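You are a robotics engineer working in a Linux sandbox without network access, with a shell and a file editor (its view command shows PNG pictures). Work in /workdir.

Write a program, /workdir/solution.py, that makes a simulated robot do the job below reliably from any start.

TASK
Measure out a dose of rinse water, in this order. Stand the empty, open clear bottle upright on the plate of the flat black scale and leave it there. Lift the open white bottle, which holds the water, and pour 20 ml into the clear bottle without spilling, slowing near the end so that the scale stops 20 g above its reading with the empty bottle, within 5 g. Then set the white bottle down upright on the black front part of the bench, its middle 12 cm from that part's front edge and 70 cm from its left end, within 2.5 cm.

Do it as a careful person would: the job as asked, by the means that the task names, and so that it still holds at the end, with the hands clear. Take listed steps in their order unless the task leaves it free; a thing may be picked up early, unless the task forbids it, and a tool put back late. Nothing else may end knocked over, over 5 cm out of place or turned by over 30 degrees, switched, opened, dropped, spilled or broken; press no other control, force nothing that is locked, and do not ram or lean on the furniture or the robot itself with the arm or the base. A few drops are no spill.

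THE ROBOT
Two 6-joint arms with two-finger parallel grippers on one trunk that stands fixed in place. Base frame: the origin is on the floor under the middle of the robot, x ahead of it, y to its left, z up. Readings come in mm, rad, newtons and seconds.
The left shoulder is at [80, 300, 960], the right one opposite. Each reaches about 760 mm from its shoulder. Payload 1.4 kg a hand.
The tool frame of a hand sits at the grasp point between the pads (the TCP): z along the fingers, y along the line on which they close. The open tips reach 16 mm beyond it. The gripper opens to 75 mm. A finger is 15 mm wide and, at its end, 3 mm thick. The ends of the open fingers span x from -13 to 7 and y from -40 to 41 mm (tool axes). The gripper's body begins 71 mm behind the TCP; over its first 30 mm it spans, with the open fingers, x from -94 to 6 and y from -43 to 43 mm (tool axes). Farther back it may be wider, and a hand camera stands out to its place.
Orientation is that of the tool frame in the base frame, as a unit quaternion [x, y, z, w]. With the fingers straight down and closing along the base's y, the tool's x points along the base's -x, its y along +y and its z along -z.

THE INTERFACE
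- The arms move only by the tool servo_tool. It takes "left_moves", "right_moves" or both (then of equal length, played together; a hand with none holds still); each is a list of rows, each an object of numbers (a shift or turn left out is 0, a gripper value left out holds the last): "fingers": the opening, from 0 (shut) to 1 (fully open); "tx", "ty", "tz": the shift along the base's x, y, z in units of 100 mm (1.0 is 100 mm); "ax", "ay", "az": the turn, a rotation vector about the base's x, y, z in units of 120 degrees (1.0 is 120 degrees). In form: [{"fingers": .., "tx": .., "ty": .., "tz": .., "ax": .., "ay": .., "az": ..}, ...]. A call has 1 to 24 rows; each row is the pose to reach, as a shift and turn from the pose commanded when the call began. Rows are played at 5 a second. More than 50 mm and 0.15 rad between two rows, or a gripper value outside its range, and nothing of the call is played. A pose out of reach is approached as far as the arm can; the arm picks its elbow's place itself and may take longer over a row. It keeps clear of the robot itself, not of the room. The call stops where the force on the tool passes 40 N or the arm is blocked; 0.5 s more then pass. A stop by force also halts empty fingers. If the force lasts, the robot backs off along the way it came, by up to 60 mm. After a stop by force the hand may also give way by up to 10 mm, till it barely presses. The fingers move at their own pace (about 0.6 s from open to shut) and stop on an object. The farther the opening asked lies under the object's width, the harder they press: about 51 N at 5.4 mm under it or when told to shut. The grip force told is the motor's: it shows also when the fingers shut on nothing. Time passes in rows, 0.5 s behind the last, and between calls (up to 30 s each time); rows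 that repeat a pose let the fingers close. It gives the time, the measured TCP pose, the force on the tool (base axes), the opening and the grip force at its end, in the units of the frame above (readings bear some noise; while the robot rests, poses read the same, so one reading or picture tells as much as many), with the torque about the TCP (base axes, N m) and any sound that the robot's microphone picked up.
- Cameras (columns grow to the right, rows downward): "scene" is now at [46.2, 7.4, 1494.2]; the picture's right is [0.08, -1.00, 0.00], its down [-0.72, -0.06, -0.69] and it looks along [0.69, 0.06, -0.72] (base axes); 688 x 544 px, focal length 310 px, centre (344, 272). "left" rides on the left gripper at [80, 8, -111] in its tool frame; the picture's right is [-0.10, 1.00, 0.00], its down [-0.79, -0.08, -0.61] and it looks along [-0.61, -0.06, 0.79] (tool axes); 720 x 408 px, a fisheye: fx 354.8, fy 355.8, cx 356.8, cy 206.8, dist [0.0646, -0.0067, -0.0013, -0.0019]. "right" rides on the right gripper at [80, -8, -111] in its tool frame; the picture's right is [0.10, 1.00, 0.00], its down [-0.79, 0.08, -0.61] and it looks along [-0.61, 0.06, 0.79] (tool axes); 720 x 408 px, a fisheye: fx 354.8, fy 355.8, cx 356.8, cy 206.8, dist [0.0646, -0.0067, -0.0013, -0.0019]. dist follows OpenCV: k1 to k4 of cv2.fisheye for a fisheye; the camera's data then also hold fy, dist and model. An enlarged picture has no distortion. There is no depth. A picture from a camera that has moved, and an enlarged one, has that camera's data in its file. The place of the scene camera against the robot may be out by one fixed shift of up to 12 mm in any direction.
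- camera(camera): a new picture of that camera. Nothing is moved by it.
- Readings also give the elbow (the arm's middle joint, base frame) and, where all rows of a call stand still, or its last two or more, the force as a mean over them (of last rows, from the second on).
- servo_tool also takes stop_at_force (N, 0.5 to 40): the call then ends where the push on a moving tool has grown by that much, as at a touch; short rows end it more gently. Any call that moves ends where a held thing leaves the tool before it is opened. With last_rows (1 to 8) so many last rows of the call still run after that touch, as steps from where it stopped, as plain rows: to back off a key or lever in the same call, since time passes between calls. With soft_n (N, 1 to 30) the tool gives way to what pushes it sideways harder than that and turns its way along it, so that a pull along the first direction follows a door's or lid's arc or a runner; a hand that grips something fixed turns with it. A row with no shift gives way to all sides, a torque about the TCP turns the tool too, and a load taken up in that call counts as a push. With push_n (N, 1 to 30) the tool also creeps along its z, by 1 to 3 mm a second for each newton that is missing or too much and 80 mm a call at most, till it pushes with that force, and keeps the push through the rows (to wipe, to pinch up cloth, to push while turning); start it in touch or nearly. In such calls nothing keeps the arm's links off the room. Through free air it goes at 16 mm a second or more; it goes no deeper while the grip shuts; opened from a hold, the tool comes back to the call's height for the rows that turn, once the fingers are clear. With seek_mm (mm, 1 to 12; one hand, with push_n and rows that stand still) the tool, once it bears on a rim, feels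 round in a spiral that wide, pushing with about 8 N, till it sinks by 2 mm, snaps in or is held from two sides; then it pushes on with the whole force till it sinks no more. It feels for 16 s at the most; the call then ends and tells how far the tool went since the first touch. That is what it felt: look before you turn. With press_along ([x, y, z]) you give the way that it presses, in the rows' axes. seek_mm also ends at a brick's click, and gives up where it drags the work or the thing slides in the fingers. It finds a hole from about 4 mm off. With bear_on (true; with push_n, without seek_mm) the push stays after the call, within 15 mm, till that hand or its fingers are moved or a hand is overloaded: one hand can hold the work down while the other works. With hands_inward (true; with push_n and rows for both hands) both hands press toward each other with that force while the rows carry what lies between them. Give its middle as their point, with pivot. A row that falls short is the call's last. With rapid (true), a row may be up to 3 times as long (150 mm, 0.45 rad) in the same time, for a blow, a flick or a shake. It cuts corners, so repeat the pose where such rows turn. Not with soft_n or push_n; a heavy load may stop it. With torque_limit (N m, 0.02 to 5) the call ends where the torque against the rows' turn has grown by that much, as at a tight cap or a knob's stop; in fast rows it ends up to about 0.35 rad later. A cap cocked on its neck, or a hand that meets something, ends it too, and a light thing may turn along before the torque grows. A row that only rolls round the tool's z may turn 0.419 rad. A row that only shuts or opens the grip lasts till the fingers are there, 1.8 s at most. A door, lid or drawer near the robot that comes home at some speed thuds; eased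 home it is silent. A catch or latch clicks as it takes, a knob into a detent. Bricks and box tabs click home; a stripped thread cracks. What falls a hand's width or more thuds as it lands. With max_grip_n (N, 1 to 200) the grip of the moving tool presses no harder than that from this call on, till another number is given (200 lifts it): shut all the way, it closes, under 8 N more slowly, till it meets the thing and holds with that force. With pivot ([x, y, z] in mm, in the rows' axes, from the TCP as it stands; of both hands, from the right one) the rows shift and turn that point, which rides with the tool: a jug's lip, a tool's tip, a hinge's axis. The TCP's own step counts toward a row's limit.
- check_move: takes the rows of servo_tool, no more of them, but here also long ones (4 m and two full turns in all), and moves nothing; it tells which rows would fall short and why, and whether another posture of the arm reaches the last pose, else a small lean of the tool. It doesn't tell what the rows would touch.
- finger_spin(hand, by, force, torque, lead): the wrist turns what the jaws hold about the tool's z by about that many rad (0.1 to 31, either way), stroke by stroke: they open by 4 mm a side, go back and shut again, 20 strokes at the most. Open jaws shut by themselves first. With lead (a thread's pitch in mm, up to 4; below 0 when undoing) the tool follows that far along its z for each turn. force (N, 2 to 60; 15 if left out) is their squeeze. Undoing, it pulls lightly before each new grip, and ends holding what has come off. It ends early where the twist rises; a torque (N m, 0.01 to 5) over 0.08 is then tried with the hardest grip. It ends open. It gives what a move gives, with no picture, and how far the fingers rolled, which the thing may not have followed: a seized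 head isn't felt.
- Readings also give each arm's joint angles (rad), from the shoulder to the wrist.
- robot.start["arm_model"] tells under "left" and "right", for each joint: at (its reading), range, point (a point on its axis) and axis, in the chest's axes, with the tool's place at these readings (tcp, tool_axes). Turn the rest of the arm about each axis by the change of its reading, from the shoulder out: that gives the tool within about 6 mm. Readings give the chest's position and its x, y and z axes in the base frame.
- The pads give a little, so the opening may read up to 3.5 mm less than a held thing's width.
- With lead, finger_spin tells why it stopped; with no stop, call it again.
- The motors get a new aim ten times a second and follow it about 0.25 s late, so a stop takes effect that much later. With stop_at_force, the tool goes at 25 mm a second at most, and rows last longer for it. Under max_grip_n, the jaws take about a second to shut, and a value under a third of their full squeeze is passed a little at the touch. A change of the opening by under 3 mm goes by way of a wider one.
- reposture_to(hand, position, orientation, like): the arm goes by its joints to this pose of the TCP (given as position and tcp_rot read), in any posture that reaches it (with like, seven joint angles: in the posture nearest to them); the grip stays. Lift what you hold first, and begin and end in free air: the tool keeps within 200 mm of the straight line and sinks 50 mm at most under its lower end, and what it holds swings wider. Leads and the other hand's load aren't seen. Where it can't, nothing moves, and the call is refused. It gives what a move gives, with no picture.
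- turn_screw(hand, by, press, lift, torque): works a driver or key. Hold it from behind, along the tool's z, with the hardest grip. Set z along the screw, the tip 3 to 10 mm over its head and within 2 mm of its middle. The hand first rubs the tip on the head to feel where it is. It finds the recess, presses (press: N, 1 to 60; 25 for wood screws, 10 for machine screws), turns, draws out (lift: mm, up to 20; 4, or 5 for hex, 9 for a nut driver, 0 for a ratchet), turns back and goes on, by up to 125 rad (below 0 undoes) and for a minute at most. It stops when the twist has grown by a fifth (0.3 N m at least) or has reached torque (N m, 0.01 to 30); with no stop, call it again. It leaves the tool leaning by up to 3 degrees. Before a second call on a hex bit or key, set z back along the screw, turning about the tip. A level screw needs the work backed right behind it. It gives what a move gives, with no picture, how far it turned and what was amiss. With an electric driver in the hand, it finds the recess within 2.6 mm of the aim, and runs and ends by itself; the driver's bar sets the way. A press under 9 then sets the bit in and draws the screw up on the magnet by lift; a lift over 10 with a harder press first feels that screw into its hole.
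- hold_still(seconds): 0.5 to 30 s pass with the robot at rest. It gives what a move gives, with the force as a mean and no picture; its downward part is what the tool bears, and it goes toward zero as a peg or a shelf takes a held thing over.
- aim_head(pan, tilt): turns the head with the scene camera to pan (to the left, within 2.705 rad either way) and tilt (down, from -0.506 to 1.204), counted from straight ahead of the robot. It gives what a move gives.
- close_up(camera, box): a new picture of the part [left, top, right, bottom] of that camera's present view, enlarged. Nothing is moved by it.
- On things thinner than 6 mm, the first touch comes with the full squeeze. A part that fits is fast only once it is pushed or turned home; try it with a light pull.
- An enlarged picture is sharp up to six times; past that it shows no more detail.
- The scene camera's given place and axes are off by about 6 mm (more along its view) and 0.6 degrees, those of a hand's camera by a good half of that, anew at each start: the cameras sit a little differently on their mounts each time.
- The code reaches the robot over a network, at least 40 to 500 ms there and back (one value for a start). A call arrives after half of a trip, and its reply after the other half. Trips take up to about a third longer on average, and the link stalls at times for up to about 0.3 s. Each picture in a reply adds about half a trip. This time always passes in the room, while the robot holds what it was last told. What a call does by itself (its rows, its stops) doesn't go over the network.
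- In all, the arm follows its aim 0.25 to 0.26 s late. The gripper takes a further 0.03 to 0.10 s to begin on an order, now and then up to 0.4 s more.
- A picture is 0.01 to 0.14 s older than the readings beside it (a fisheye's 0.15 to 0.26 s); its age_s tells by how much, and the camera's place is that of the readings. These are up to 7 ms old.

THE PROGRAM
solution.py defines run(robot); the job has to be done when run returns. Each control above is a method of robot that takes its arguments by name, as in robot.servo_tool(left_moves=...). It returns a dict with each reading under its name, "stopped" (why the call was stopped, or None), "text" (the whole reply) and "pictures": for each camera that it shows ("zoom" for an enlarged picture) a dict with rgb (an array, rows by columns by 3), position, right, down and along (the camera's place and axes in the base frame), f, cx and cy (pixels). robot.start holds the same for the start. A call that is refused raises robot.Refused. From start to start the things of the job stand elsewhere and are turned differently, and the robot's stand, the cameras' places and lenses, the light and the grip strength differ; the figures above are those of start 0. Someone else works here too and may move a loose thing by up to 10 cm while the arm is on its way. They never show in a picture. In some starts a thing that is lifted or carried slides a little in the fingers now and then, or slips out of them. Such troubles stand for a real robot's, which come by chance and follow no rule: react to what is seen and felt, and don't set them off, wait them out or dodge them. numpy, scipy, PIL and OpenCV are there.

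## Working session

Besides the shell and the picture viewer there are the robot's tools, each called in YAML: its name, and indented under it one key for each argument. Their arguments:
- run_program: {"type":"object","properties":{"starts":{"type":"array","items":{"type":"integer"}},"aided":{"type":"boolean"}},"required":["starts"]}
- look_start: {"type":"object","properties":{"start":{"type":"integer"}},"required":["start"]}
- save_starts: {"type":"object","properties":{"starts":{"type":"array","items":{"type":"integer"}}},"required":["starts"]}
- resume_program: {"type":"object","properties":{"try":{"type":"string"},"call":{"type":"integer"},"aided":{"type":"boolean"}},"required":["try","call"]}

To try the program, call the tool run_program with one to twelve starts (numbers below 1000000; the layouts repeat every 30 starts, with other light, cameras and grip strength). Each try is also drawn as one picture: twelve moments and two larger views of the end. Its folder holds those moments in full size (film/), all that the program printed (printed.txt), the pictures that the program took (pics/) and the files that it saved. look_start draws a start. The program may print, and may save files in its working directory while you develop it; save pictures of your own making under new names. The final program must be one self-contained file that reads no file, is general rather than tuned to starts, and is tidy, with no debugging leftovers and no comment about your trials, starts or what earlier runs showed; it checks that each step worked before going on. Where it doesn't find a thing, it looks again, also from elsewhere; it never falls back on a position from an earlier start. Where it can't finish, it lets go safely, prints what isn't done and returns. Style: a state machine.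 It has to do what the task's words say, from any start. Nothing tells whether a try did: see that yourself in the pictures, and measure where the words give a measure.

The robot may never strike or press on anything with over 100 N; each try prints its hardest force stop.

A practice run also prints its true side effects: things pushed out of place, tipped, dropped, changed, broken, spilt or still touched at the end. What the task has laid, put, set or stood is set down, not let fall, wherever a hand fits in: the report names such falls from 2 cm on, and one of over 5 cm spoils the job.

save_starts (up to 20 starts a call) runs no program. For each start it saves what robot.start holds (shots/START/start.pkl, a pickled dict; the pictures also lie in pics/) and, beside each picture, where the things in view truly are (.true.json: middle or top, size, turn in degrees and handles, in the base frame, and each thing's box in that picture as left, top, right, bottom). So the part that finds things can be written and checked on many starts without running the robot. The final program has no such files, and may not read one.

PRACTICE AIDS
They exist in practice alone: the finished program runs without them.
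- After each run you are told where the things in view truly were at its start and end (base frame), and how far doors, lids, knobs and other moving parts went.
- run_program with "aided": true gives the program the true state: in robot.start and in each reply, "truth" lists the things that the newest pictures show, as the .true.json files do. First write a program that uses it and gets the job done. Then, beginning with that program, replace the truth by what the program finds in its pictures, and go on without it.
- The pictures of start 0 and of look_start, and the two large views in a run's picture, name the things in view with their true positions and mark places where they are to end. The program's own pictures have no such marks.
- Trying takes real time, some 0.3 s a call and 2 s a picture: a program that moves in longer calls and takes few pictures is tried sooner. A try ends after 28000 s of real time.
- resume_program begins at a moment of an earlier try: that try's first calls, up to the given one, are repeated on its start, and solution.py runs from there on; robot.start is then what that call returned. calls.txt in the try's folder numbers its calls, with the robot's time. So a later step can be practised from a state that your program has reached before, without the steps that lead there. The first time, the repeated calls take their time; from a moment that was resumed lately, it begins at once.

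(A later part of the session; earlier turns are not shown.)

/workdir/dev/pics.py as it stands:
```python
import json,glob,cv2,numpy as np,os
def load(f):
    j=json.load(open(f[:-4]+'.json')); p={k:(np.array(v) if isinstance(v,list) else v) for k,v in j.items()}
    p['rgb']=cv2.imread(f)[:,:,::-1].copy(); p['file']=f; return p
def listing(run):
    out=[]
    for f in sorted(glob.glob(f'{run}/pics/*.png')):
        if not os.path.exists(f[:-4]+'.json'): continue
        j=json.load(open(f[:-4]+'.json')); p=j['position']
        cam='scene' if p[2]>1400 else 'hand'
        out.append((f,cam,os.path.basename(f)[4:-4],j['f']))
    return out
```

```bash
mkdir -p /workdir/src; cd /workdir/src; cat > a_base.py <<'E'
import cv2
import numpy as np
from scipy import ndimage
from scipy.spatial.transform import Rotation

UP = np.array([0.0, 0.0, 1.0])

# Sizes of the things of the job, in mm.
BENCH_Z = 760.0
PLATE_Z = 778.0
DISPLAY_SIZE = (29.0, 64.0)


class Trouble(Exception):
    """A step did not work and there is no way left to make it work."""


# ---------------------------------------------------------------- geometry

def unit(v):
    return v / np.linalg.norm(v, axis=-1, keepdims=True)


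def turn(vector):
    """The rotation matrix of a rotation vector."""
    return Rotation.from_rotvec(vector).as_matrix()


def turn_between(start, end):
    """The rotation vector that takes one orientation to another."""
    return Rotation.from_matrix(end @ start.T).as_rotvec()


def heading(degrees):
    a = np.radians(degrees)
    return np.array([np.cos(a), np.sin(a), 0.0])


def bearing(vector):
    return float(np.degrees(np.arctan2(vector[1], vector[0])))


def hand_axes(azimuth, pitch):
    """Tool axes for fingers that point along an azimuth, pitched down, and close level."""
    p = np.radians(pitch)
    z = heading(azimuth) * np.cos(p) - UP * np.sin(p)
    y = heading(azimuth + 90)
    return np.column_stack([np.cross(y, z), y, z])


class Picture:
    """A picture with its camera."""

    def __init__(self, data):
        self.rgb = np.asarray(data["rgb"])
        self.height, self.width = self.rgb.shape[:2]
        self.origin = np.array(data["position"], float)
        rows = np.array([data["right"], data["down"], data["along"]], float)
        self.axes = Rotation.from_matrix(rows).as_matrix()
        self.focal = np.array([data["f"], data.get("fy", data["f"])], float)
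        self.centre = np.array([data["cx"], data["cy"]], float) - 0.5
        self.fisheye = data["dist"] if data.get("model") == "fisheye" else None

    def project(self, points):
        local = (np.asarray(points, float) - self.origin) @ self.axes.T
        if self.fisheye is None:
            return self.centre + self.focal * local[..., :2] / np.maximum(local[..., 2:], 1.0)
        off = np.maximum(np.linalg.norm(local[..., :2], axis=-1, keepdims=True), 1e-9)
        angle = np.arctan2(off, local[..., 2:])
        bent = angle * (1 + sum(k * angle ** (2 * i + 2) for i, k in enumerate(self.fisheye)))
        return self.centre + self.focal * local[..., :2] / off * bent

    def on_level(self, pixels, z):
        """Where the rays through pixels meet the level plane at height z."""
        flat = (np.asarray(pixels, float) - self.centre) / self.focal
        rays = np.concatenate([flat, np.ones_like(flat[..., :1])], axis=-1) @ self.axes
        return self.origin + rays * (z - self.origin[2]) / rays[..., 2:]

    def contains(self, pixels, margin=0):
        return np.all((pixels >= margin) & (pixels <= np.array([self.width, self.height]) - 1 - margin), axis=-1)

    def grey(self):
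        return cv2.cvtColor(self.rgb, cv2.COLOR_RGB2GRAY).astype(np.float32)


def sample(image, pixels):
    """The image's values at an array of (column, row) places."""
    flat = np.asarray(pixels, np.float32).reshape(-1, 2)
    count = len(flat)
    flat = np.concatenate([flat, np.zeros((-count % 1024, 2), np.float32)]).reshape(-1, 1024, 2)
    values = cv2.remap(image, flat, None, cv2.INTER_LINEAR, borderMode=cv2.BORDER_REPLICATE)
    return values.reshape(-1, *image.shape[2:])[:count].reshape(*np.shape(pixels)[:-1], *image.shape[2:])

E
cat > c_robot.py <<'E'

# ---------------------------------------------------------------- the robot

class Link:
    """The robot's controls, with the newest readings and the cameras' present views."""

    def __init__(self, robot):
        self.robot = robot
        self.readings = dict(robot.start)
        self.lenses = {name: Picture(data) for name, data in robot.start["pictures"].items()}
        self.arms = {side: Arm(self, side) for side in ("left", "right")}
        self.mounts = {}
        for side, arm in self.arms.items():
            place, axes = arm.pose()
            lens = self.lenses[side]
            self.mounts[side] = (axes.T @ (lens.origin - place), lens.axes @ axes)

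    def call(self, control, **arguments):
        reply = getattr(self.robot, control)(**arguments)
        self.readings.update(reply)
        return reply

    def wait(self, seconds):
        self.call("hold_still", seconds=seconds)

    def look(self, camera):
        self.lenses[camera] = Picture(self.call("camera", camera=camera)["pictures"][camera])
        return self.lenses[camera]

    def close_up(self, camera, points, margin):
        """An enlarged picture that takes in the points and a margin of so many mm round them."""
        lens = self.lenses[camera]
        if camera in self.arms:
            place, axes = self.arms[camera].pose()
            offset, mounted = self.mounts[camera]
            lens.origin, lens.axes = place + axes @ offset, mounted @ axes.T
        points = np.atleast_2d(points)
        pixels = lens.project(points)
        pad = margin * lens.focal[0] / np.linalg.norm(points - lens.origin, axis=1).min()
        full = np.array([lens.width, lens.height])
        size = np.minimum(np.ptp(pixels, axis=0) + 2 * pad, full)
        low = np.clip((pixels.min(axis=0) + pixels.max(axis=0) - size) / 2, 0, full - size)
        box = [int(v) for v in (*low, *(low + size))]
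        return Picture(self.call("close_up", camera=camera, box=box)["pictures"]["zoom"])


class Arm:
    """One arm. Its soft joints are sent ahead of their goal by their sag and their friction."""

    STIFFNESS = np.array([80.0, 70.0, 75.0, 10.0, 10.0, 10.0]) * 1000  # N mm per rad
    FRICTION = np.array([0.002, 0.004, 0.003, 0.004, 0.005, 0.005])  # rad, with no torque on the joint
    FRICTION_PER_REACH = np.array([0.0, 0.016, 0.004, 0.0, 0.0, 0.0]) / 1000  # rad per mm
    FRICTION_PER_SAG = np.array([0.0, 0.08, 0.05, 0.06, 0.05, 0.05])
    MAX_ROWS = 24

    def __init__(self, link, side):
        self.link, self.side = link, side
        model = link.readings["arm_model"][side]
        chest = np.array(link.readings["chest position"])
        self.used = [i for i, axis in enumerate(model["axis"]) if np.any(axis)]
        self.points = np.array(model["point"])[self.used] + chest
        self.joint_axes = unit(np.array(model["axis"])[self.used])
        self.zero = np.array(model["at"])[self.used]
        self.limits = np.array(model["range"])[self.used]
        self.tcp = np.array(model["tcp"]) + chest
        self.tool = Rotation.from_matrix(np.array(model["tool_axes"]).T).as_matrix()
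        self.base = self.points[0]
        self.aim = self.joints()
        self.bias = np.zeros(6)
        self.weight, self.weight_at = 0.0, np.zeros(3)

    def reading(self, name):
        return self.link.readings[f"{self.side}_{name}"]

    def forward(self, q):
        """The tool's place and axes at joint angles q, and its Jacobian."""
        axes, shift, points, spins = np.eye(3), np.zeros(3), [], []
        turns = Rotation.from_rotvec(self.joint_axes * (q - self.zero)[:, None]).as_matrix()
        for point, axis, rotation in zip(self.points, self.joint_axes, turns):
            points.append(axes @ point + shift)
            spins.append(axes @ axis)
            shift = shift + axes @ (point - rotation @ point)
            axes = axes @ rotation
        place = axes @ self.tcp + shift
        jacobian = np.vstack([np.cross(spins, place - np.array(points)).T, np.array(spins).T])
        return place, axes @ self.tool, jacobian

    def inverse(self, place, axes, q):
        """The joint angles near q that come nearest to a pose, and by how many mm they miss it."""
        scale = np.array([1, 1, 1, 200, 200, 200.0])
        low, high = self.limits[:, 0] + 0.04, self.limits[:, 1] - 0.04
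        low[2] = 0.42
        for _ in range(40):
            at, turned, jacobian = self.forward(q)
            miss = np.concatenate([place - at, turn_between(turned, axes)]) * scale
            if np.linalg.norm(miss) < 0.02:
                break
            jacobian = jacobian * scale[:, None]
            step = np.linalg.solve(jacobian.T @ jacobian + 25 * np.eye(6), jacobian.T @ miss)
            q = np.clip(q + step / max(1.0, np.abs(step).max() / 0.3), low, high)
        return q, np.linalg.norm(miss)

    def reaches(self, place, axes):
        return self.inverse(place, axes, np.array([0.0, 0.3, 1.9, 0.0, 1.57, 0.0]))[1] < 1.0

    def joints(self):
        """The joint angles, sharpened by the finer reading of the tool's place."""
        q = np.array(self.reading("joint angles"))[self.used]
        place, _, jacobian = self.forward(q)
        return q + np.linalg.pinv(jacobian[:3], rcond=0.1) @ (self.reading("position") - place)

    def pose(self):
        return self.forward(self.joints())[:2]

    def give(self, q, weight):
        """How far the joints sag under a held weight, and half the width of their friction band."""
        place, axes, jacobian = self.forward(q)
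        force = weight * UP
        sag = jacobian.T @ np.concatenate([force, np.cross(axes @ self.weight_at, force)]) / self.STIFFNESS
        reach = np.linalg.norm((place - self.base)[:2])
        return sag, self.FRICTION + self.FRICTION_PER_REACH * reach + self.FRICTION_PER_SAG * np.abs(sag)

    def follow(self, poses, weight=None, **options):
        """Take the tool through poses, one a row, while the held weight changes to the given one."""
        weights = np.linspace(self.weight, self.weight if weight is None else weight, len(poses) + 1)[1:]
        first = before = q = self.joints()
        sag, band = self.give(q, self.weight)
        play = np.clip(self.aim - q - sag - self.bias, -band, band)
        aims = []
        for (place, axes), held in zip(poses, weights):
            goal, miss = self.inverse(place, axes, q)
            if miss > 15:
                raise Trouble(f"the {self.side} arm cannot reach {np.round(place)}")
            sag, band = self.give(goal, held)
            play = np.clip(play + 4 * (goal - q), -band, band)
            aims.append(goal + sag + self.bias + play)
            before, q = (q, goal) if np.abs(goal - q).max() > 1e-4 else (before, goal)
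        reply = self.send(aims, **options)
        self.weight = weights[-1]
        self.learn(first, np.sign(q - before))
        return reply

    def send(self, aims, fingers=None, **options):
        """Send joint aims as rows of servo_tool, split up where a row would be too long."""
        steps, last = [], self.aim
        for aim in aims:
            (a, a_axes, _), (b, b_axes, _) = self.forward(last), self.forward(aim)
            parts = int(max(np.linalg.norm(b - a) / 46, np.linalg.norm(turn_between(a_axes, b_axes)) / 0.14)) + 1
            steps += list(np.linspace(last, aim, parts + 1)[1:])
            last = aim
        for start in range(0, len(steps), self.MAX_ROWS):
            origin, origin_axes, _ = self.forward(self.aim)
            rows = []
            for self.aim in steps[start:start + self.MAX_ROWS]:
                place, axes, _ = self.forward(self.aim)
                values = [*(place - origin) / 100, *turn_between(origin_axes, axes) / np.radians(120)]
                row = dict(zip(("tx", "ty", "tz", "ax", "ay", "az"), map(float, values)))
                rows.append(row if fingers is None else {**row, "fingers": fingers})
            reply = self.link.call("servo_tool", **{f"{self.side}_moves": rows}, **options)
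            if reply["stopped"]:
                self.aim, self.bias = self.joints(), np.zeros(6)
                break
        return reply

    def learn(self, first, way):
        """Shift the friction band so that it fits where the joints have come to rest."""
        q = self.joints()
        sag, band = self.give(q, self.weight)
        lead = self.aim - q - sag
        ran = (q - first) * way > 0.008
        self.bias = np.where(ran, (self.bias + lead - way * band) / 2, self.bias)
        self.bias = np.clip(self.bias, lead - band, lead + band)

    def move(self, place, axes, speed=120.0, spin=0.5, **options):
        """Go straight to a pose at so many mm and rad a second, starting and ending gently."""
        start, start_axes = self.pose()
        rotation = turn_between(start_axes, axes)
        rows = int(5 * max(np.linalg.norm(place - start) / speed, np.linalg.norm(rotation) / spin)) + 1
        t = np.arange(1, rows + 1) / rows
        shares = t - 0.6 * np.sin(2 * np.pi * t) / (2 * np.pi)
        return self.follow([(start + s * (place - start), turn(s * rotation) @ start_axes) for s in shares], **options)

    def settle(self, place, axes, within, **options):
        """Go to a pose and correct until the readings are within so many mm of it."""
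        for _ in range(4):
            reply = self.move(place, axes, **options)
            if reply["stopped"] or np.linalg.norm(self.pose()[0] - place) <= within:
                break
        return reply

    def grip(self, fingers, **options):
        """Work the fingers while the arm stands still."""
        return self.send([self.aim] * 5, fingers=fingers, **options)

E
cd /workdir; cat > dev/disp1.py <<'E'
import sys; sys.path.insert(0,'/workdir/dev')
exec(open('/workdir/src/a_base.py').read())
from pics import *; from mont import mont
import json
# display quad in native/zoom pictures against truth
def quad(pic,guess):
    g=pic.grey(); c=pic.project(guess); 
    lo=np.percentile(g,30); hi=g[int(c[1])-25:int(c[1])+25,int(c[0])-50:int(c[0])+50].max()
    m=(g>(lo+hi)/2).astype(np.uint8)
    cs,_=cv2.findContours(m,cv2.RETR_EXTERNAL,cv2.CHAIN_APPROX_NONE)
    k=max(cs,key=lambda k:cv2.pointPolygonTest(k,tuple(map(float,c)),True))
    W=pic.on_level(k[:,0],778)[:,:2].astype(np.float32)
    return cv2.minAreaRect(W)
for f in ['runs/003_start0/pics/003_zoom.png','runs/006_start0/pics/033_zoom.png']+[f for f,c,k,F in listing('runs/009_start0') if c=='scene' and F>3000][:2]:
    print(quad(Picture(load(f)),[514,93,778]))
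p=Picture(load('runs/003_start0/pics/003_zoom.png'))
print(p.on_level([[405,432],[330,135],[100,400],[160,135],[470,400],[494,150],[280,470],[330,110]],778).round(1))
E
python3 dev/disp1.py
```

```text
((506.9396057128906, 109.78958892822266), (60.4013786315918, 23.96971321105957), 89.44292449951172)
((506.66888427734375, 109.83456420898438), (60.61528778076172, 24.475461959838867), 89.4725112915039)
((506.9186096191406, 109.7928237915039), (60.60931396484375, 24.307201385498047), 89.40717315673828)
((506.9761962890625, 109.89204406738281), (60.57218551635742, 24.276439666748047), 89.50900268554688)
[[507.9  54.8 778. ]
 [682.5 109.  778. ]
 [513.7 194.2 778. ]
 [675.6 195.9 778. ]
 [527.2  26.9 778. ]
 [679.   24.5 778. ]
 [484.  107.9 778. ]
 [699.9 111.  778. ]]
```

```bash
cd /workdir; ls; ls src dev runs; cat src/a_base.py; cat src/c_robot.py
```

```text
dev
pics
runs
shots
solution.py
src
start0
tbl.py
v
dev:
disp1.py
e1.py
e2.py
e3.py
e4.py
e5.py
j1.py
k2.py
k3.py
kin.py
lib0.py
mont.py
pics.py

runs:
003_start0
004_start0
005_start0
006_start0
007_start0
008_start0
009_start0

src:
a_base.py
c_robot.py
import cv2
import numpy as np
from scipy import ndimage
from scipy.spatial.transform import Rotation

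UP = np.array([0.0, 0.0, 1.0])

# Sizes of the things of the job, in mm.
BENCH_Z = 760.0
PLATE_Z = 778.0
DISPLAY_SIZE = (29.0, 64.0)


class Trouble(Exception):
    """A step did not work and there is no way left to make it work."""


# ---------------------------------------------------------------- geometry

def unit(v):
    return v / np.linalg.norm(v, axis=-1, keepdims=True)


def turn(vector):
    """The rotation matrix of a rotation vector."""
    return Rotation.from_rotvec(vector).as_matrix()


def turn_between(start, end):
    """The rotation vector that takes one orientation to another."""
    return Rotation.from_matrix(end @ start.T).as_rotvec()


def heading(degrees):
    a = np.radians(degrees)
    return np.array([np.cos(a), np.sin(a), 0.0])


def bearing(vector):
    return float(np.degrees(np.arctan2(vector[1], vector[0])))


def hand_axes(azimuth, pitch):
    """Tool axes for fingers that point along an azimuth, pitched down, and close level."""
    p = np.radians(pitch)
    z = heading(azimuth) * np.cos(p) - UP * np.sin(p)
    y = heading(azimuth + 90)
    return np.column_stack([np.cross(y, z), y, z])


class Picture:
    """A picture with its camera."""

    def __init__(self, data):
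        self.rgb = np.asarray(data["rgb"])
        self.height, self.width = self.rgb.shape[:2]
        self.origin = np.array(data["position"], float)
        rows = np.array([data["right"], data["down"], data["along"]], float)
        self.axes = Rotation.from_matrix(rows).as_matrix()
        self.focal = np.array([data["f"], data.get("fy", data["f"])], float)
        self.centre = np.array([data["cx"], data["cy"]], float) - 0.5
        self.fisheye = data["dist"] if data.get("model") == "fisheye" else None

    def project(self, points):
        local = (np.asarray(points, float) - self.origin) @ self.axes.T
        if self.fisheye is None:
            return self.centre + self.focal * local[..., :2] / np.maximum(local[..., 2:], 1.0)
        off = np.maximum(np.linalg.norm(local[..., :2], axis=-1, keepdims=True), 1e-9)
        angle = np.arctan2(off, local[..., 2:])
        bent = angle * (1 + sum(k * angle ** (2 * i + 2) for i, k in enumerate(self.fisheye)))
        return self.centre + self.focal * local[..., :2] / off * bent

    def on_level(self, pixels, z):
        """Where the rays through pixels meet the level plane at height z."""
        flat = (np.asarray(pixels, float) - self.centre) / self.focal
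        rays = np.concatenate([flat, np.ones_like(flat[..., :1])], axis=-1) @ self.axes
        return self.origin + rays * (z - self.origin[2]) / rays[..., 2:]

    def contains(self, pixels, margin=0):
        return np.all((pixels >= margin) & (pixels <= np.array([self.width, self.height]) - 1 - margin), axis=-1)

    def grey(self):
        return cv2.cvtColor(self.rgb, cv2.COLOR_RGB2GRAY).astype(np.float32)


def sample(image, pixels):
    """The image's values at an array of (column, row) places."""
    flat = np.asarray(pixels, np.float32).reshape(-1, 2)
    count = len(flat)
    flat = np.concatenate([flat, np.zeros((-count % 1024, 2), np.float32)]).reshape(-1, 1024, 2)
    values = cv2.remap(image, flat, None, cv2.INTER_LINEAR, borderMode=cv2.BORDER_REPLICATE)
    return values.reshape(-1, *image.shape[2:])[:count].reshape(*np.shape(pixels)[:-1], *image.shape[2:])


# ---------------------------------------------------------------- the robot

class Link:
    """The robot's controls, with the newest readings and the cameras' present views."""

    def __init__(self, robot):
        self.robot = robot
        self.readings = dict(robot.start)
        self.lenses = {name: Picture(data) for name, data in robot.start["pictures"].items()}
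        self.arms = {side: Arm(self, side) for side in ("left", "right")}
        self.mounts = {}
        for side, arm in self.arms.items():
            place, axes = arm.pose()
            lens = self.lenses[side]
            self.mounts[side] = (axes.T @ (lens.origin - place), lens.axes @ axes)

    def call(self, control, **arguments):
        reply = getattr(self.robot, control)(**arguments)
        self.readings.update(reply)
        return reply

    def wait(self, seconds):
        self.call("hold_still", seconds=seconds)

    def look(self, camera):
        self.lenses[camera] = Picture(self.call("camera", camera=camera)["pictures"][camera])
        return self.lenses[camera]

    def close_up(self, camera, points, margin):
        """An enlarged picture that takes in the points and a margin of so many mm round them."""
        lens = self.lenses[camera]
        if camera in self.arms:
            place, axes = self.arms[camera].pose()
            offset, mounted = self.mounts[camera]
            lens.origin, lens.axes = place + axes @ offset, mounted @ axes.T
        points = np.atleast_2d(points)
        pixels = lens.project(points)
        pad = margin * lens.focal[0] / np.linalg.norm(points - lens.origin, axis=1).min()
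        full = np.array([lens.width, lens.height])
        size = np.minimum(np.ptp(pixels, axis=0) + 2 * pad, full)
        low = np.clip((pixels.min(axis=0) + pixels.max(axis=0) - size) / 2, 0, full - size)
        box = [int(v) for v in (*low, *(low + size))]
        return Picture(self.call("close_up", camera=camera, box=box)["pictures"]["zoom"])


class Arm:
    """One arm. Its soft joints are sent ahead of their goal by their sag and their friction."""

    STIFFNESS = np.array([80.0, 70.0, 75.0, 10.0, 10.0, 10.0]) * 1000  # N mm per rad
    FRICTION = np.array([0.002, 0.004, 0.003, 0.004, 0.005, 0.005])  # rad, with no torque on the joint
    FRICTION_PER_REACH = np.array([0.0, 0.016, 0.004, 0.0, 0.0, 0.0]) / 1000  # rad per mm
    FRICTION_PER_SAG = np.array([0.0, 0.08, 0.05, 0.06, 0.05, 0.05])
    MAX_ROWS = 24

    def __init__(self, link, side):
        self.link, self.side = link, side
        model = link.readings["arm_model"][side]
        chest = np.array(link.readings["chest position"])
        self.used = [i for i, axis in enumerate(model["axis"]) if np.any(axis)]
        self.points = np.array(model["point"])[self.used] + chest
        self.joint_axes = unit(np.array(model["axis"])[self.used])
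        self.zero = np.array(model["at"])[self.used]
        self.limits = np.array(model["range"])[self.used]
        self.tcp = np.array(model["tcp"]) + chest
        self.tool = Rotation.from_matrix(np.array(model["tool_axes"]).T).as_matrix()
        self.base = self.points[0]
        self.aim = self.joints()
        self.bias = np.zeros(6)
        self.weight, self.weight_at = 0.0, np.zeros(3)

    def reading(self, name):
        return self.link.readings[f"{self.side}_{name}"]

    def forward(self, q):
        """The tool's place and axes at joint angles q, and its Jacobian."""
        axes, shift, points, spins = np.eye(3), np.zeros(3), [], []
        turns = Rotation.from_rotvec(self.joint_axes * (q - self.zero)[:, None]).as_matrix()
        for point, axis, rotation in zip(self.points, self.joint_axes, turns):
            points.append(axes @ point + shift)
            spins.append(axes @ axis)
            shift = shift + axes @ (point - rotation @ point)
            axes = axes @ rotation
        place = axes @ self.tcp + shift
        jacobian = np.vstack([np.cross(spins, place - np.array(points)).T, np.array(spins).T])
        return place, axes @ self.tool, jacobian

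    def inverse(self, place, axes, q):
        """The joint angles near q that come nearest to a pose, and by how many mm they miss it."""
        scale = np.array([1, 1, 1, 200, 200, 200.0])
        low, high = self.limits[:, 0] + 0.04, self.limits[:, 1] - 0.04
        low[2] = 0.42
        for _ in range(40):
            at, turned, jacobian = self.forward(q)
            miss = np.concatenate([place - at, turn_between(turned, axes)]) * scale
            if np.linalg.norm(miss) < 0.02:
                break
            jacobian = jacobian * scale[:, None]
            step = np.linalg.solve(jacobian.T @ jacobian + 25 * np.eye(6), jacobian.T @ miss)
            q = np.clip(q + step / max(1.0, np.abs(step).max() / 0.3), low, high)
        return q, np.linalg.norm(miss)

    def reaches(self, place, axes):
        return self.inverse(place, axes, np.array([0.0, 0.3, 1.9, 0.0, 1.57, 0.0]))[1] < 1.0

    def joints(self):
        """The joint angles, sharpened by the finer reading of the tool's place."""
        q = np.array(self.reading("joint angles"))[self.used]
        place, _, jacobian = self.forward(q)
        return q + np.linalg.pinv(jacobian[:3], rcond=0.1) @ (self.reading("position") - place)

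    def pose(self):
        return self.forward(self.joints())[:2]

    def give(self, q, weight):
        """How far the joints sag under a held weight, and half the width of their friction band."""
        place, axes, jacobian = self.forward(q)
        force = weight * UP
        sag = jacobian.T @ np.concatenate([force, np.cross(axes @ self.weight_at, force)]) / self.STIFFNESS
        reach = np.linalg.norm((place - self.base)[:2])
        return sag, self.FRICTION + self.FRICTION_PER_REACH * reach + self.FRICTION_PER_SAG * np.abs(sag)

    def follow(self, poses, weight=None, **options):
        """Take the tool through poses, one a row, while the held weight changes to the given one."""
        weights = np.linspace(self.weight, self.weight if weight is None else weight, len(poses) + 1)[1:]
        first = before = q = self.joints()
        sag, band = self.give(q, self.weight)
        play = np.clip(self.aim - q - sag - self.bias, -band, band)
        aims = []
        for (place, axes), held in zip(poses, weights):
            goal, miss = self.inverse(place, axes, q)
            if miss > 15:
                raise Trouble(f"the {self.side} arm cannot reach {np.round(place)}")
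            sag, band = self.give(goal, held)
            play = np.clip(play + 4 * (goal - q), -band, band)
            aims.append(goal + sag + self.bias + play)
            before, q = (q, goal) if np.abs(goal - q).max() > 1e-4 else (before, goal)
        reply = self.send(aims, **options)
        self.weight = weights[-1]
        self.learn(first, np.sign(q - before))
        return reply

    def send(self, aims, fingers=None, **options):
        """Send joint aims as rows of servo_tool, split up where a row would be too long."""
        steps, last = [], self.aim
        for aim in aims:
            (a, a_axes, _), (b, b_axes, _) = self.forward(last), self.forward(aim)
            parts = int(max(np.linalg.norm(b - a) / 46, np.linalg.norm(turn_between(a_axes, b_axes)) / 0.14)) + 1
            steps += list(np.linspace(last, aim, parts + 1)[1:])
            last = aim
        for start in range(0, len(steps), self.MAX_ROWS):
            origin, origin_axes, _ = self.forward(self.aim)
            rows = []
            for self.aim in steps[start:start + self.MAX_ROWS]:
                place, axes, _ = self.forward(self.aim)
                values = [*(place - origin) / 100, *turn_between(origin_axes, axes) / np.radians(120)]
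                row = dict(zip(("tx", "ty", "tz", "ax", "ay", "az"), map(float, values)))
                rows.append(row if fingers is None else {**row, "fingers": fingers})
            reply = self.link.call("servo_tool", **{f"{self.side}_moves": rows}, **options)
            if reply["stopped"]:
                self.aim, self.bias = self.joints(), np.zeros(6)
                break
        return reply

    def learn(self, first, way):
        """Shift the friction band so that it fits where the joints have come to rest."""
        q = self.joints()
        sag, band = self.give(q, self.weight)
        lead = self.aim - q - sag
        ran = (q - first) * way > 0.008
        self.bias = np.where(ran, (self.bias + lead - way * band) / 2, self.bias)
        self.bias = np.clip(self.bias, lead - band, lead + band)

    def move(self, place, axes, speed=120.0, spin=0.5, **options):
        """Go straight to a pose at so many mm and rad a second, starting and ending gently."""
        start, start_axes = self.pose()
        rotation = turn_between(start_axes, axes)
        rows = int(5 * max(np.linalg.norm(place - start) / speed, np.linalg.norm(rotation) / spin)) + 1
        t = np.arange(1, rows + 1) / rows
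        shares = t - 0.6 * np.sin(2 * np.pi * t) / (2 * np.pi)
        return self.follow([(start + s * (place - start), turn(s * rotation) @ start_axes) for s in shares], **options)

    def settle(self, place, axes, within, **options):
        """Go to a pose and correct until the readings are within so many mm of it."""
        for _ in range(4):
            reply = self.move(place, axes, **options)
            if reply["stopped"] or np.linalg.norm(self.pose()[0] - place) <= within:
                break
        return reply

    def grip(self, fingers, **options):
        """Work the fingers while the arm stands still."""
        return self.send([self.aim] * 5, fingers=fingers, **options)
```

```bash
cd /workdir; cat dev/lib0.py; cat dev/e5.py; cat dev/pics.py; cat dev/mont.py; cat dev/disp1.py; cat dev/kin.py
```

```text
import numpy as np, time, pickle
from scipy.spatial.transform import Rotation as Rot
np.set_printoptions(precision=1,suppress=True,linewidth=200)
UP=np.array([0,0,1.])
def tool(a,p,th=0):
    a,p,th=np.radians([a,p,th])
    z=np.array([np.cos(a)*np.cos(p),np.sin(a)*np.cos(p),-np.sin(p)]); y=np.array([-np.sin(a),np.cos(a),0]); x=np.cross(y,z)
    return Rot.from_rotvec(-th*np.array([np.cos(a),np.sin(a),0])).as_matrix()@np.c_[x,y,z]
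def hd(a): return np.array([np.cos(np.radians(a)),np.sin(np.radians(a)),0])
def proj(p,X):
    d=np.array(X,float)-p['position']; x,y,z=d@p['right'],d@p['down'],d@p['along']
    if p.get('model')=='fisheye':
        r=np.hypot(x,y); th=np.arctan2(r,z); k=p['dist']; td=th*(1+k[0]*th**2+k[1]*th**4+k[2]*th**6+k[3]*th**8)
        return p['cx']+p['f']*td*x/r,p['cy']+p['fy']*td*y/r
    return p['cx']+p['f']*x/z,p['cy']+p['f']*y/z
class B:
    def __init__(s,robot):
        s.r=robot; s.st=dict(robot.start); s.T={}; s.pics={}; s.up(robot.start); s.n=0; s.log=[('start',{},{a:v for a,v in robot.start.items() if a!='pictures'},0)]
        s.cmd={h:s.pose(h) for h in('left','right')}
    def up(s,r):
        s.st.update(r); s.pics.update(r.get('pictures',{}))
        for t in r.get('truth',[]): s.T[t['name']]=t
        return r
    def call(s,name,**k):
        s.n+=1; t=time.time(); r=s.up(getattr(s.r,name)(**k))
        s.log.append((name,k,{a:v for a,v in r.items() if a not in('pictures','text')},time.time()-t)); pickle.dump(s.log,open('log.pkl','wb'))
        return r
    def pose(s,h): return np.array(s.st[h+'_position']),Rot.from_quat(s.st[h+'_tcp_rot']).as_matrix()
    def move(s,h,p=None,R=None,v=25,w=0.1,fingers=None,rel='cmd',hold=0,tag='',**k):
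        p0,R0=s.cmd[h] if rel=='cmd' else s.pose(h)
        p=p0 if p is None else np.array(p,float); R=R0 if R is None else R
        d=p-p0; rv=Rot.from_matrix(R@R0.T).as_rotvec()
        n=int(max(1,np.ceil(np.linalg.norm(d)/v*1.3),np.ceil(np.linalg.norm(rv)/w*1.3)))
        t=np.arange(1,n+1)/n; u=t-0.3*np.sin(2*np.pi*t)/(2*np.pi); u=np.r_[u,np.ones(hold)]
        done=0
        for i in range(0,len(u),24):
            rows=[]
            for x in u[i:i+24]:
                e=(x-done)*d/100; a=(x-done)*rv/np.radians(120)
                row=dict(tx=e[0],ty=e[1],tz=e[2],ax=a[0],ay=a[1],az=a[2]); row={k_:float(v_) for k_,v_ in row.items()}
                if fingers is not None: row['fingers']=fingers
                rows.append(row)
            r=s.call('servo_tool',**{h+'_moves':rows},**k); done=u[i:i+24][-1]
            if r['stopped']: break
        c=s.cmd[h]; s.cmd[h]=(c[0]+d,Rot.from_rotvec(rv).as_matrix()@c[1])
        if r['stopped']: s.cmd[h]=s.pose(h)
        q,Q=s.pose(h)
        print(s.n,tag,h,f"t={r['clock']}",'pos',q,'err',q-p,'rot',np.degrees(Rot.from_matrix(Q@R.T).as_rotvec()),'vs cmd',q-s.cmd[h][0],'F',r[h+'_contact_force'],'w',r[h+'_gripper_width'],r[h+'_grasp_force'],r['stopped'] or '',[ (k_,v_) for k_,v_ in r.items() if k_ not in s.r.start and 'joints allow' not in k_ and 'mean force' not in k_] or '')
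        return r
    def cam(s,c): return s.call('camera',camera=c)['pictures'][c]
    def zoom(s,c,X,w,h=None):
        p=s.pics[c]; u,v=proj(p,X); h=h or w*0.79
        H,W=p['rgb'].shape[:2]; u=min(max(u,w/2),W-w/2); v=min(max(v,h/2),H-h/2)
        return s.call('close_up',camera=c,box=[int(u-w/2),int(v-h/2),int(u+w/2),int(v+h/2)])['pictures']['zoom']
    def tr(s,n):
        t=s.T[n]; print('   truth',n,t.get('centre'),t.get('yaw'),t.get('tilt'),t.get('foot_top_z'),{k:v for k,v in t.items() if k not in('name','centre','yaw','tilt','foot_top_z','size','box')} or '')
CL,WH,PAN='clear spray bottle','alcohol refill bottle','parcel scale pan'

IDX=[0,1,3,4,5,6]
def fk(m,q):
    R=np.eye(3); t=np.zeros(3)
    for i,a in zip(IDX,q):
        p=np.array(m['point'][i]); ax=np.array(m['axis'][i]); ax=ax/np.linalg.norm(ax)
        Ri=Rot.from_rotvec(ax*(a-m['at'][i])).as_matrix()
        t=t+R@(p-Ri@p); R=R@Ri
    return R@np.array(m['tcp'])+t+[0,0,960],R@np.array(m['tool_axes']).T
def ik(m,pos,T,q0):
    from scipy.optimize import least_squares
    def f(q):
        p,R=fk(m,q); return np.r_[p-pos,200*Rot.from_matrix(R@T.T).as_rotvec()]
    return least_squares(f,q0).x
def pour(a,p,th,psi):
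    T=tool(a,p,th); up=T@tool(a,p).T@np.array([0,0,1.])
    return Rot.from_rotvec(up*np.radians(psi)).as_matrix()@T
def run(robot):
    b=B(robot)
    b.cam('scene')
    c=np.array(b.T[CL]['centre']); M=np.array([c[0],c[1],959.]); D=np.array([514,93,778.])
    p,R=b.pose('right')
    b.move('right',p+[0,0,60],tool(17,20),rel='m',v=15)
    b.move('left',M+[0,0,-40]-125*hd(-32),tool(-32,42),rel='m')
    b.cam('left'); b.zoom('left',M+[0,0,-70],330,330)
    Rb=tool(0,20).T; A=45; PSI=27; left=hd(A+90)
    mouth_t=Rb@np.array([0,0,70.])
    def tcp(th,back,dz,corr):
        R=pour(A,20,th,PSI); dn=left*np.cos(np.radians(th))-UP*np.sin(np.radians(th))
        return M+[0,0,dz]-back*left-11.5*dn-R@mouth_t-corr,R
    corr=np.zeros(3)
    def meas():
        t=b.T[WH]; q,Q=b.pose('right'); u=Q@Rb[:,2]; hz=u*[1,1,0]; hz/=np.linalg.norm(hz); tl=np.radians(t['tilt'])
        u2=hz*np.sin(tl)+UP*np.cos(tl); mo=np.array(t['centre'])+75*u2; lip=mo+11.5*(hz*np.cos(tl)-UP*np.sin(tl))
        print('   read tilt',np.degrees(np.arccos(u[2])).round(2),'true',t['tilt'],'lip u,v,z',np.array([(lip-M)@left,(lip-M)@hd(A),(lip-M)[2]]),'corr',mo-(q+Q@mouth_t),b.T[CL]['centre'])
        return mo-(q+Q@mouth_t)
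    b.move('right',*tcp(10,90,30,corr),rel='m',v=20)
    b.move('right',*tcp(35,45,45,corr),rel='m',v=12,w=.07)
    for th,back,dz in [(40,25,36),(45,12,32),(50,6,28),(55,4,24),(60,4,20),(64,4,16),(68,4,13),(71,4,11),(73,4,10)]:
        b.move('right',*tcp(th,back,dz,corr),rel='m',v=6,w=.04)
        if th in(45,55,64,73):
            b.zoom('left',M+[0,0,10],110,110); corr=meas(); b.zoom('scene',D,60)
    for i,th in enumerate([74,75,75.5,76,76.5,77,77.5,78,78.5,79,79,79,79,79,79,79,79,79,79]):
        b.move('right',*tcp(th,4,9,corr),rel='m',v=6,w=.04)
        b.zoom('scene',D,60); meas()
        if i%3==0: b.zoom('left',M+[0,0,10],110,110)
    b.move('right',*tcp(72,4,14,corr),rel='m',v=10,w=.1)
    for i in range(4):
        b.zoom('scene',D,60); print(b.st['clock']); b.call('hold_still',seconds=.5)
    b.zoom('scene',M+[-20,0,-110],160)
    print([round(l[3],1) for l in b.log])
import json,glob,cv2,numpy as np,os
def load(f):
    j=json.load(open(f[:-4]+'.json')); p={k:(np.array(v) if isinstance(v,list) else v) for k,v in j.items()}
    p['rgb']=cv2.imread(f)[:,:,::-1].copy(); p['file']=f; return p
def listing(run):
    out=[]
    for f in sorted(glob.glob(f'{run}/pics/*.png')):
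        if not os.path.exists(f[:-4]+'.json'): continue
        j=json.load(open(f[:-4]+'.json')); p=j['position']
        cam='scene' if p[2]>1400 else 'hand'
        out.append((f,cam,os.path.basename(f)[4:-4],j['f']))
    return out
import cv2,numpy as np,sys
def mont(files,cols,out='/workdir/v/a.png',h=None,flip=False):
    ims=[cv2.imread(f) if isinstance(f,str) else f for f in files]
    if h: ims=[cv2.resize(i,None,fx=h/i.shape[0],fy=h/i.shape[0],interpolation=cv2.INTER_AREA if h<i.shape[0] else cv2.INTER_CUBIC) for i in ims]
    rows=[]
    for k in range(0,len(ims),cols):
        r=ims[k:k+cols]; H=max(i.shape[0] for i in r)
        rows.append(np.hstack([np.pad(i,((0,H-i.shape[0]),(0,2),(0,0))) for i in r]))
    W=max(r.shape[1] for r in rows)
    cv2.imwrite(out,np.vstack([np.pad(r,((0,2),(0,W-r.shape[1]),(0,0))) for r in rows]))
if __name__=='__main__':
    mont(sys.argv[3:],int(sys.argv[1]),h=int(sys.argv[2]) or None)
import sys; sys.path.insert(0,'/workdir/dev')
exec(open('/workdir/src/a_base.py').read())
from pics import *; from mont import mont
import json
# display quad in native/zoom pictures against truth
def quad(pic,guess):
    g=pic.grey(); c=pic.project(guess); 
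    lo=np.percentile(g,30); hi=g[int(c[1])-25:int(c[1])+25,int(c[0])-50:int(c[0])+50].max()
    m=(g>(lo+hi)/2).astype(np.uint8)
    cs,_=cv2.findContours(m,cv2.RETR_EXTERNAL,cv2.CHAIN_APPROX_NONE)
    k=max(cs,key=lambda k:cv2.pointPolygonTest(k,tuple(map(float,c)),True))
    W=pic.on_level(k[:,0],778)[:,:2].astype(np.float32)
    return cv2.minAreaRect(W)
for f in ['runs/003_start0/pics/003_zoom.png','runs/006_start0/pics/033_zoom.png']+[f for f,c,k,F in listing('runs/009_start0') if c=='scene' and F>3000][:2]:
    print(quad(Picture(load(f)),[514,93,778]))
p=Picture(load('runs/003_start0/pics/003_zoom.png'))
print(p.on_level([[405,432],[330,135],[100,400],[160,135],[470,400],[494,150],[280,470],[330,110]],778).round(1))
import numpy as np, pickle
from scipy.spatial.transform import Rotation as Rot
from scipy.optimize import least_squares
S=pickle.load(open('/workdir/shots/0/start.pkl','rb'))
AM=S['arm_model']
IDX=[0,1,3,4,5,6]
def fk(hand,q,pts=False,AM=AM):
    m=AM[hand]; R=np.eye(3); t=np.zeros(3); P=[]
    for i,a in zip(IDX,q):
        p=np.array(m['point'][i]); ax=np.array(m['axis'][i]); ax=ax/np.linalg.norm(ax)
        P.append(R@p+t+[0,0,960])
        Ri=Rot.from_rotvec(ax*(a-m['at'][i])).as_matrix()
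        t=t+R@(p-Ri@p); R=R@Ri
    pos=R@np.array(m['tcp'])+t+[0,0,960]; T=R@np.array(m['tool_axes']).T
    return (pos,T,np.array(P)) if pts else (pos,T)
def ik(hand,pos,T,q0=None):
    m=AM[hand]; rg=np.array([m['range'][i] for i in IDX])
    if q0 is None: q0=np.array([0,0.3,1.9,0.1,1.57,0])
    def f(q):
        p,R=fk(hand,q); return np.r_[p-pos,200*Rot.from_matrix(R@T.T).as_rotvec()]
    r=least_squares(f,np.clip(q0,rg[:,0]+1e-3,rg[:,1]-1e-3),bounds=(rg[:,0],rg[:,1]))
    return r.x,np.linalg.norm(r.fun)
def tool(a,p,th=0):
    a,p,th=np.radians([a,p,th])
    z=np.array([np.cos(a)*np.cos(p),np.sin(a)*np.cos(p),-np.sin(p)]); y=np.array([-np.sin(a),np.cos(a),0]); x=np.cross(y,z)
    return Rot.from_rotvec(-th*np.array([np.cos(a),np.sin(a),0])).as_matrix()@np.c_[x,y,z]
if __name__=='__main__':
    np.set_printoptions(precision=2,suppress=True,linewidth=200)
    for pan in [(518,3),(518,96),(669,70),(618,-1),(584,-30)]:
        for a in [30,45,60,75,90]:
            out=[]
            for th in [40,70,100]:
                T=tool(a,20,th); up=T@tool(a,20).T@np.array([0,0,1.])
                pos=np.array([*pan,959+20])-70*up
                q,e=ik('right',pos,T)
                out.append(f'{np.degrees(q).round(0)} {e:.0f}')
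            print(pan,a,*out)
```

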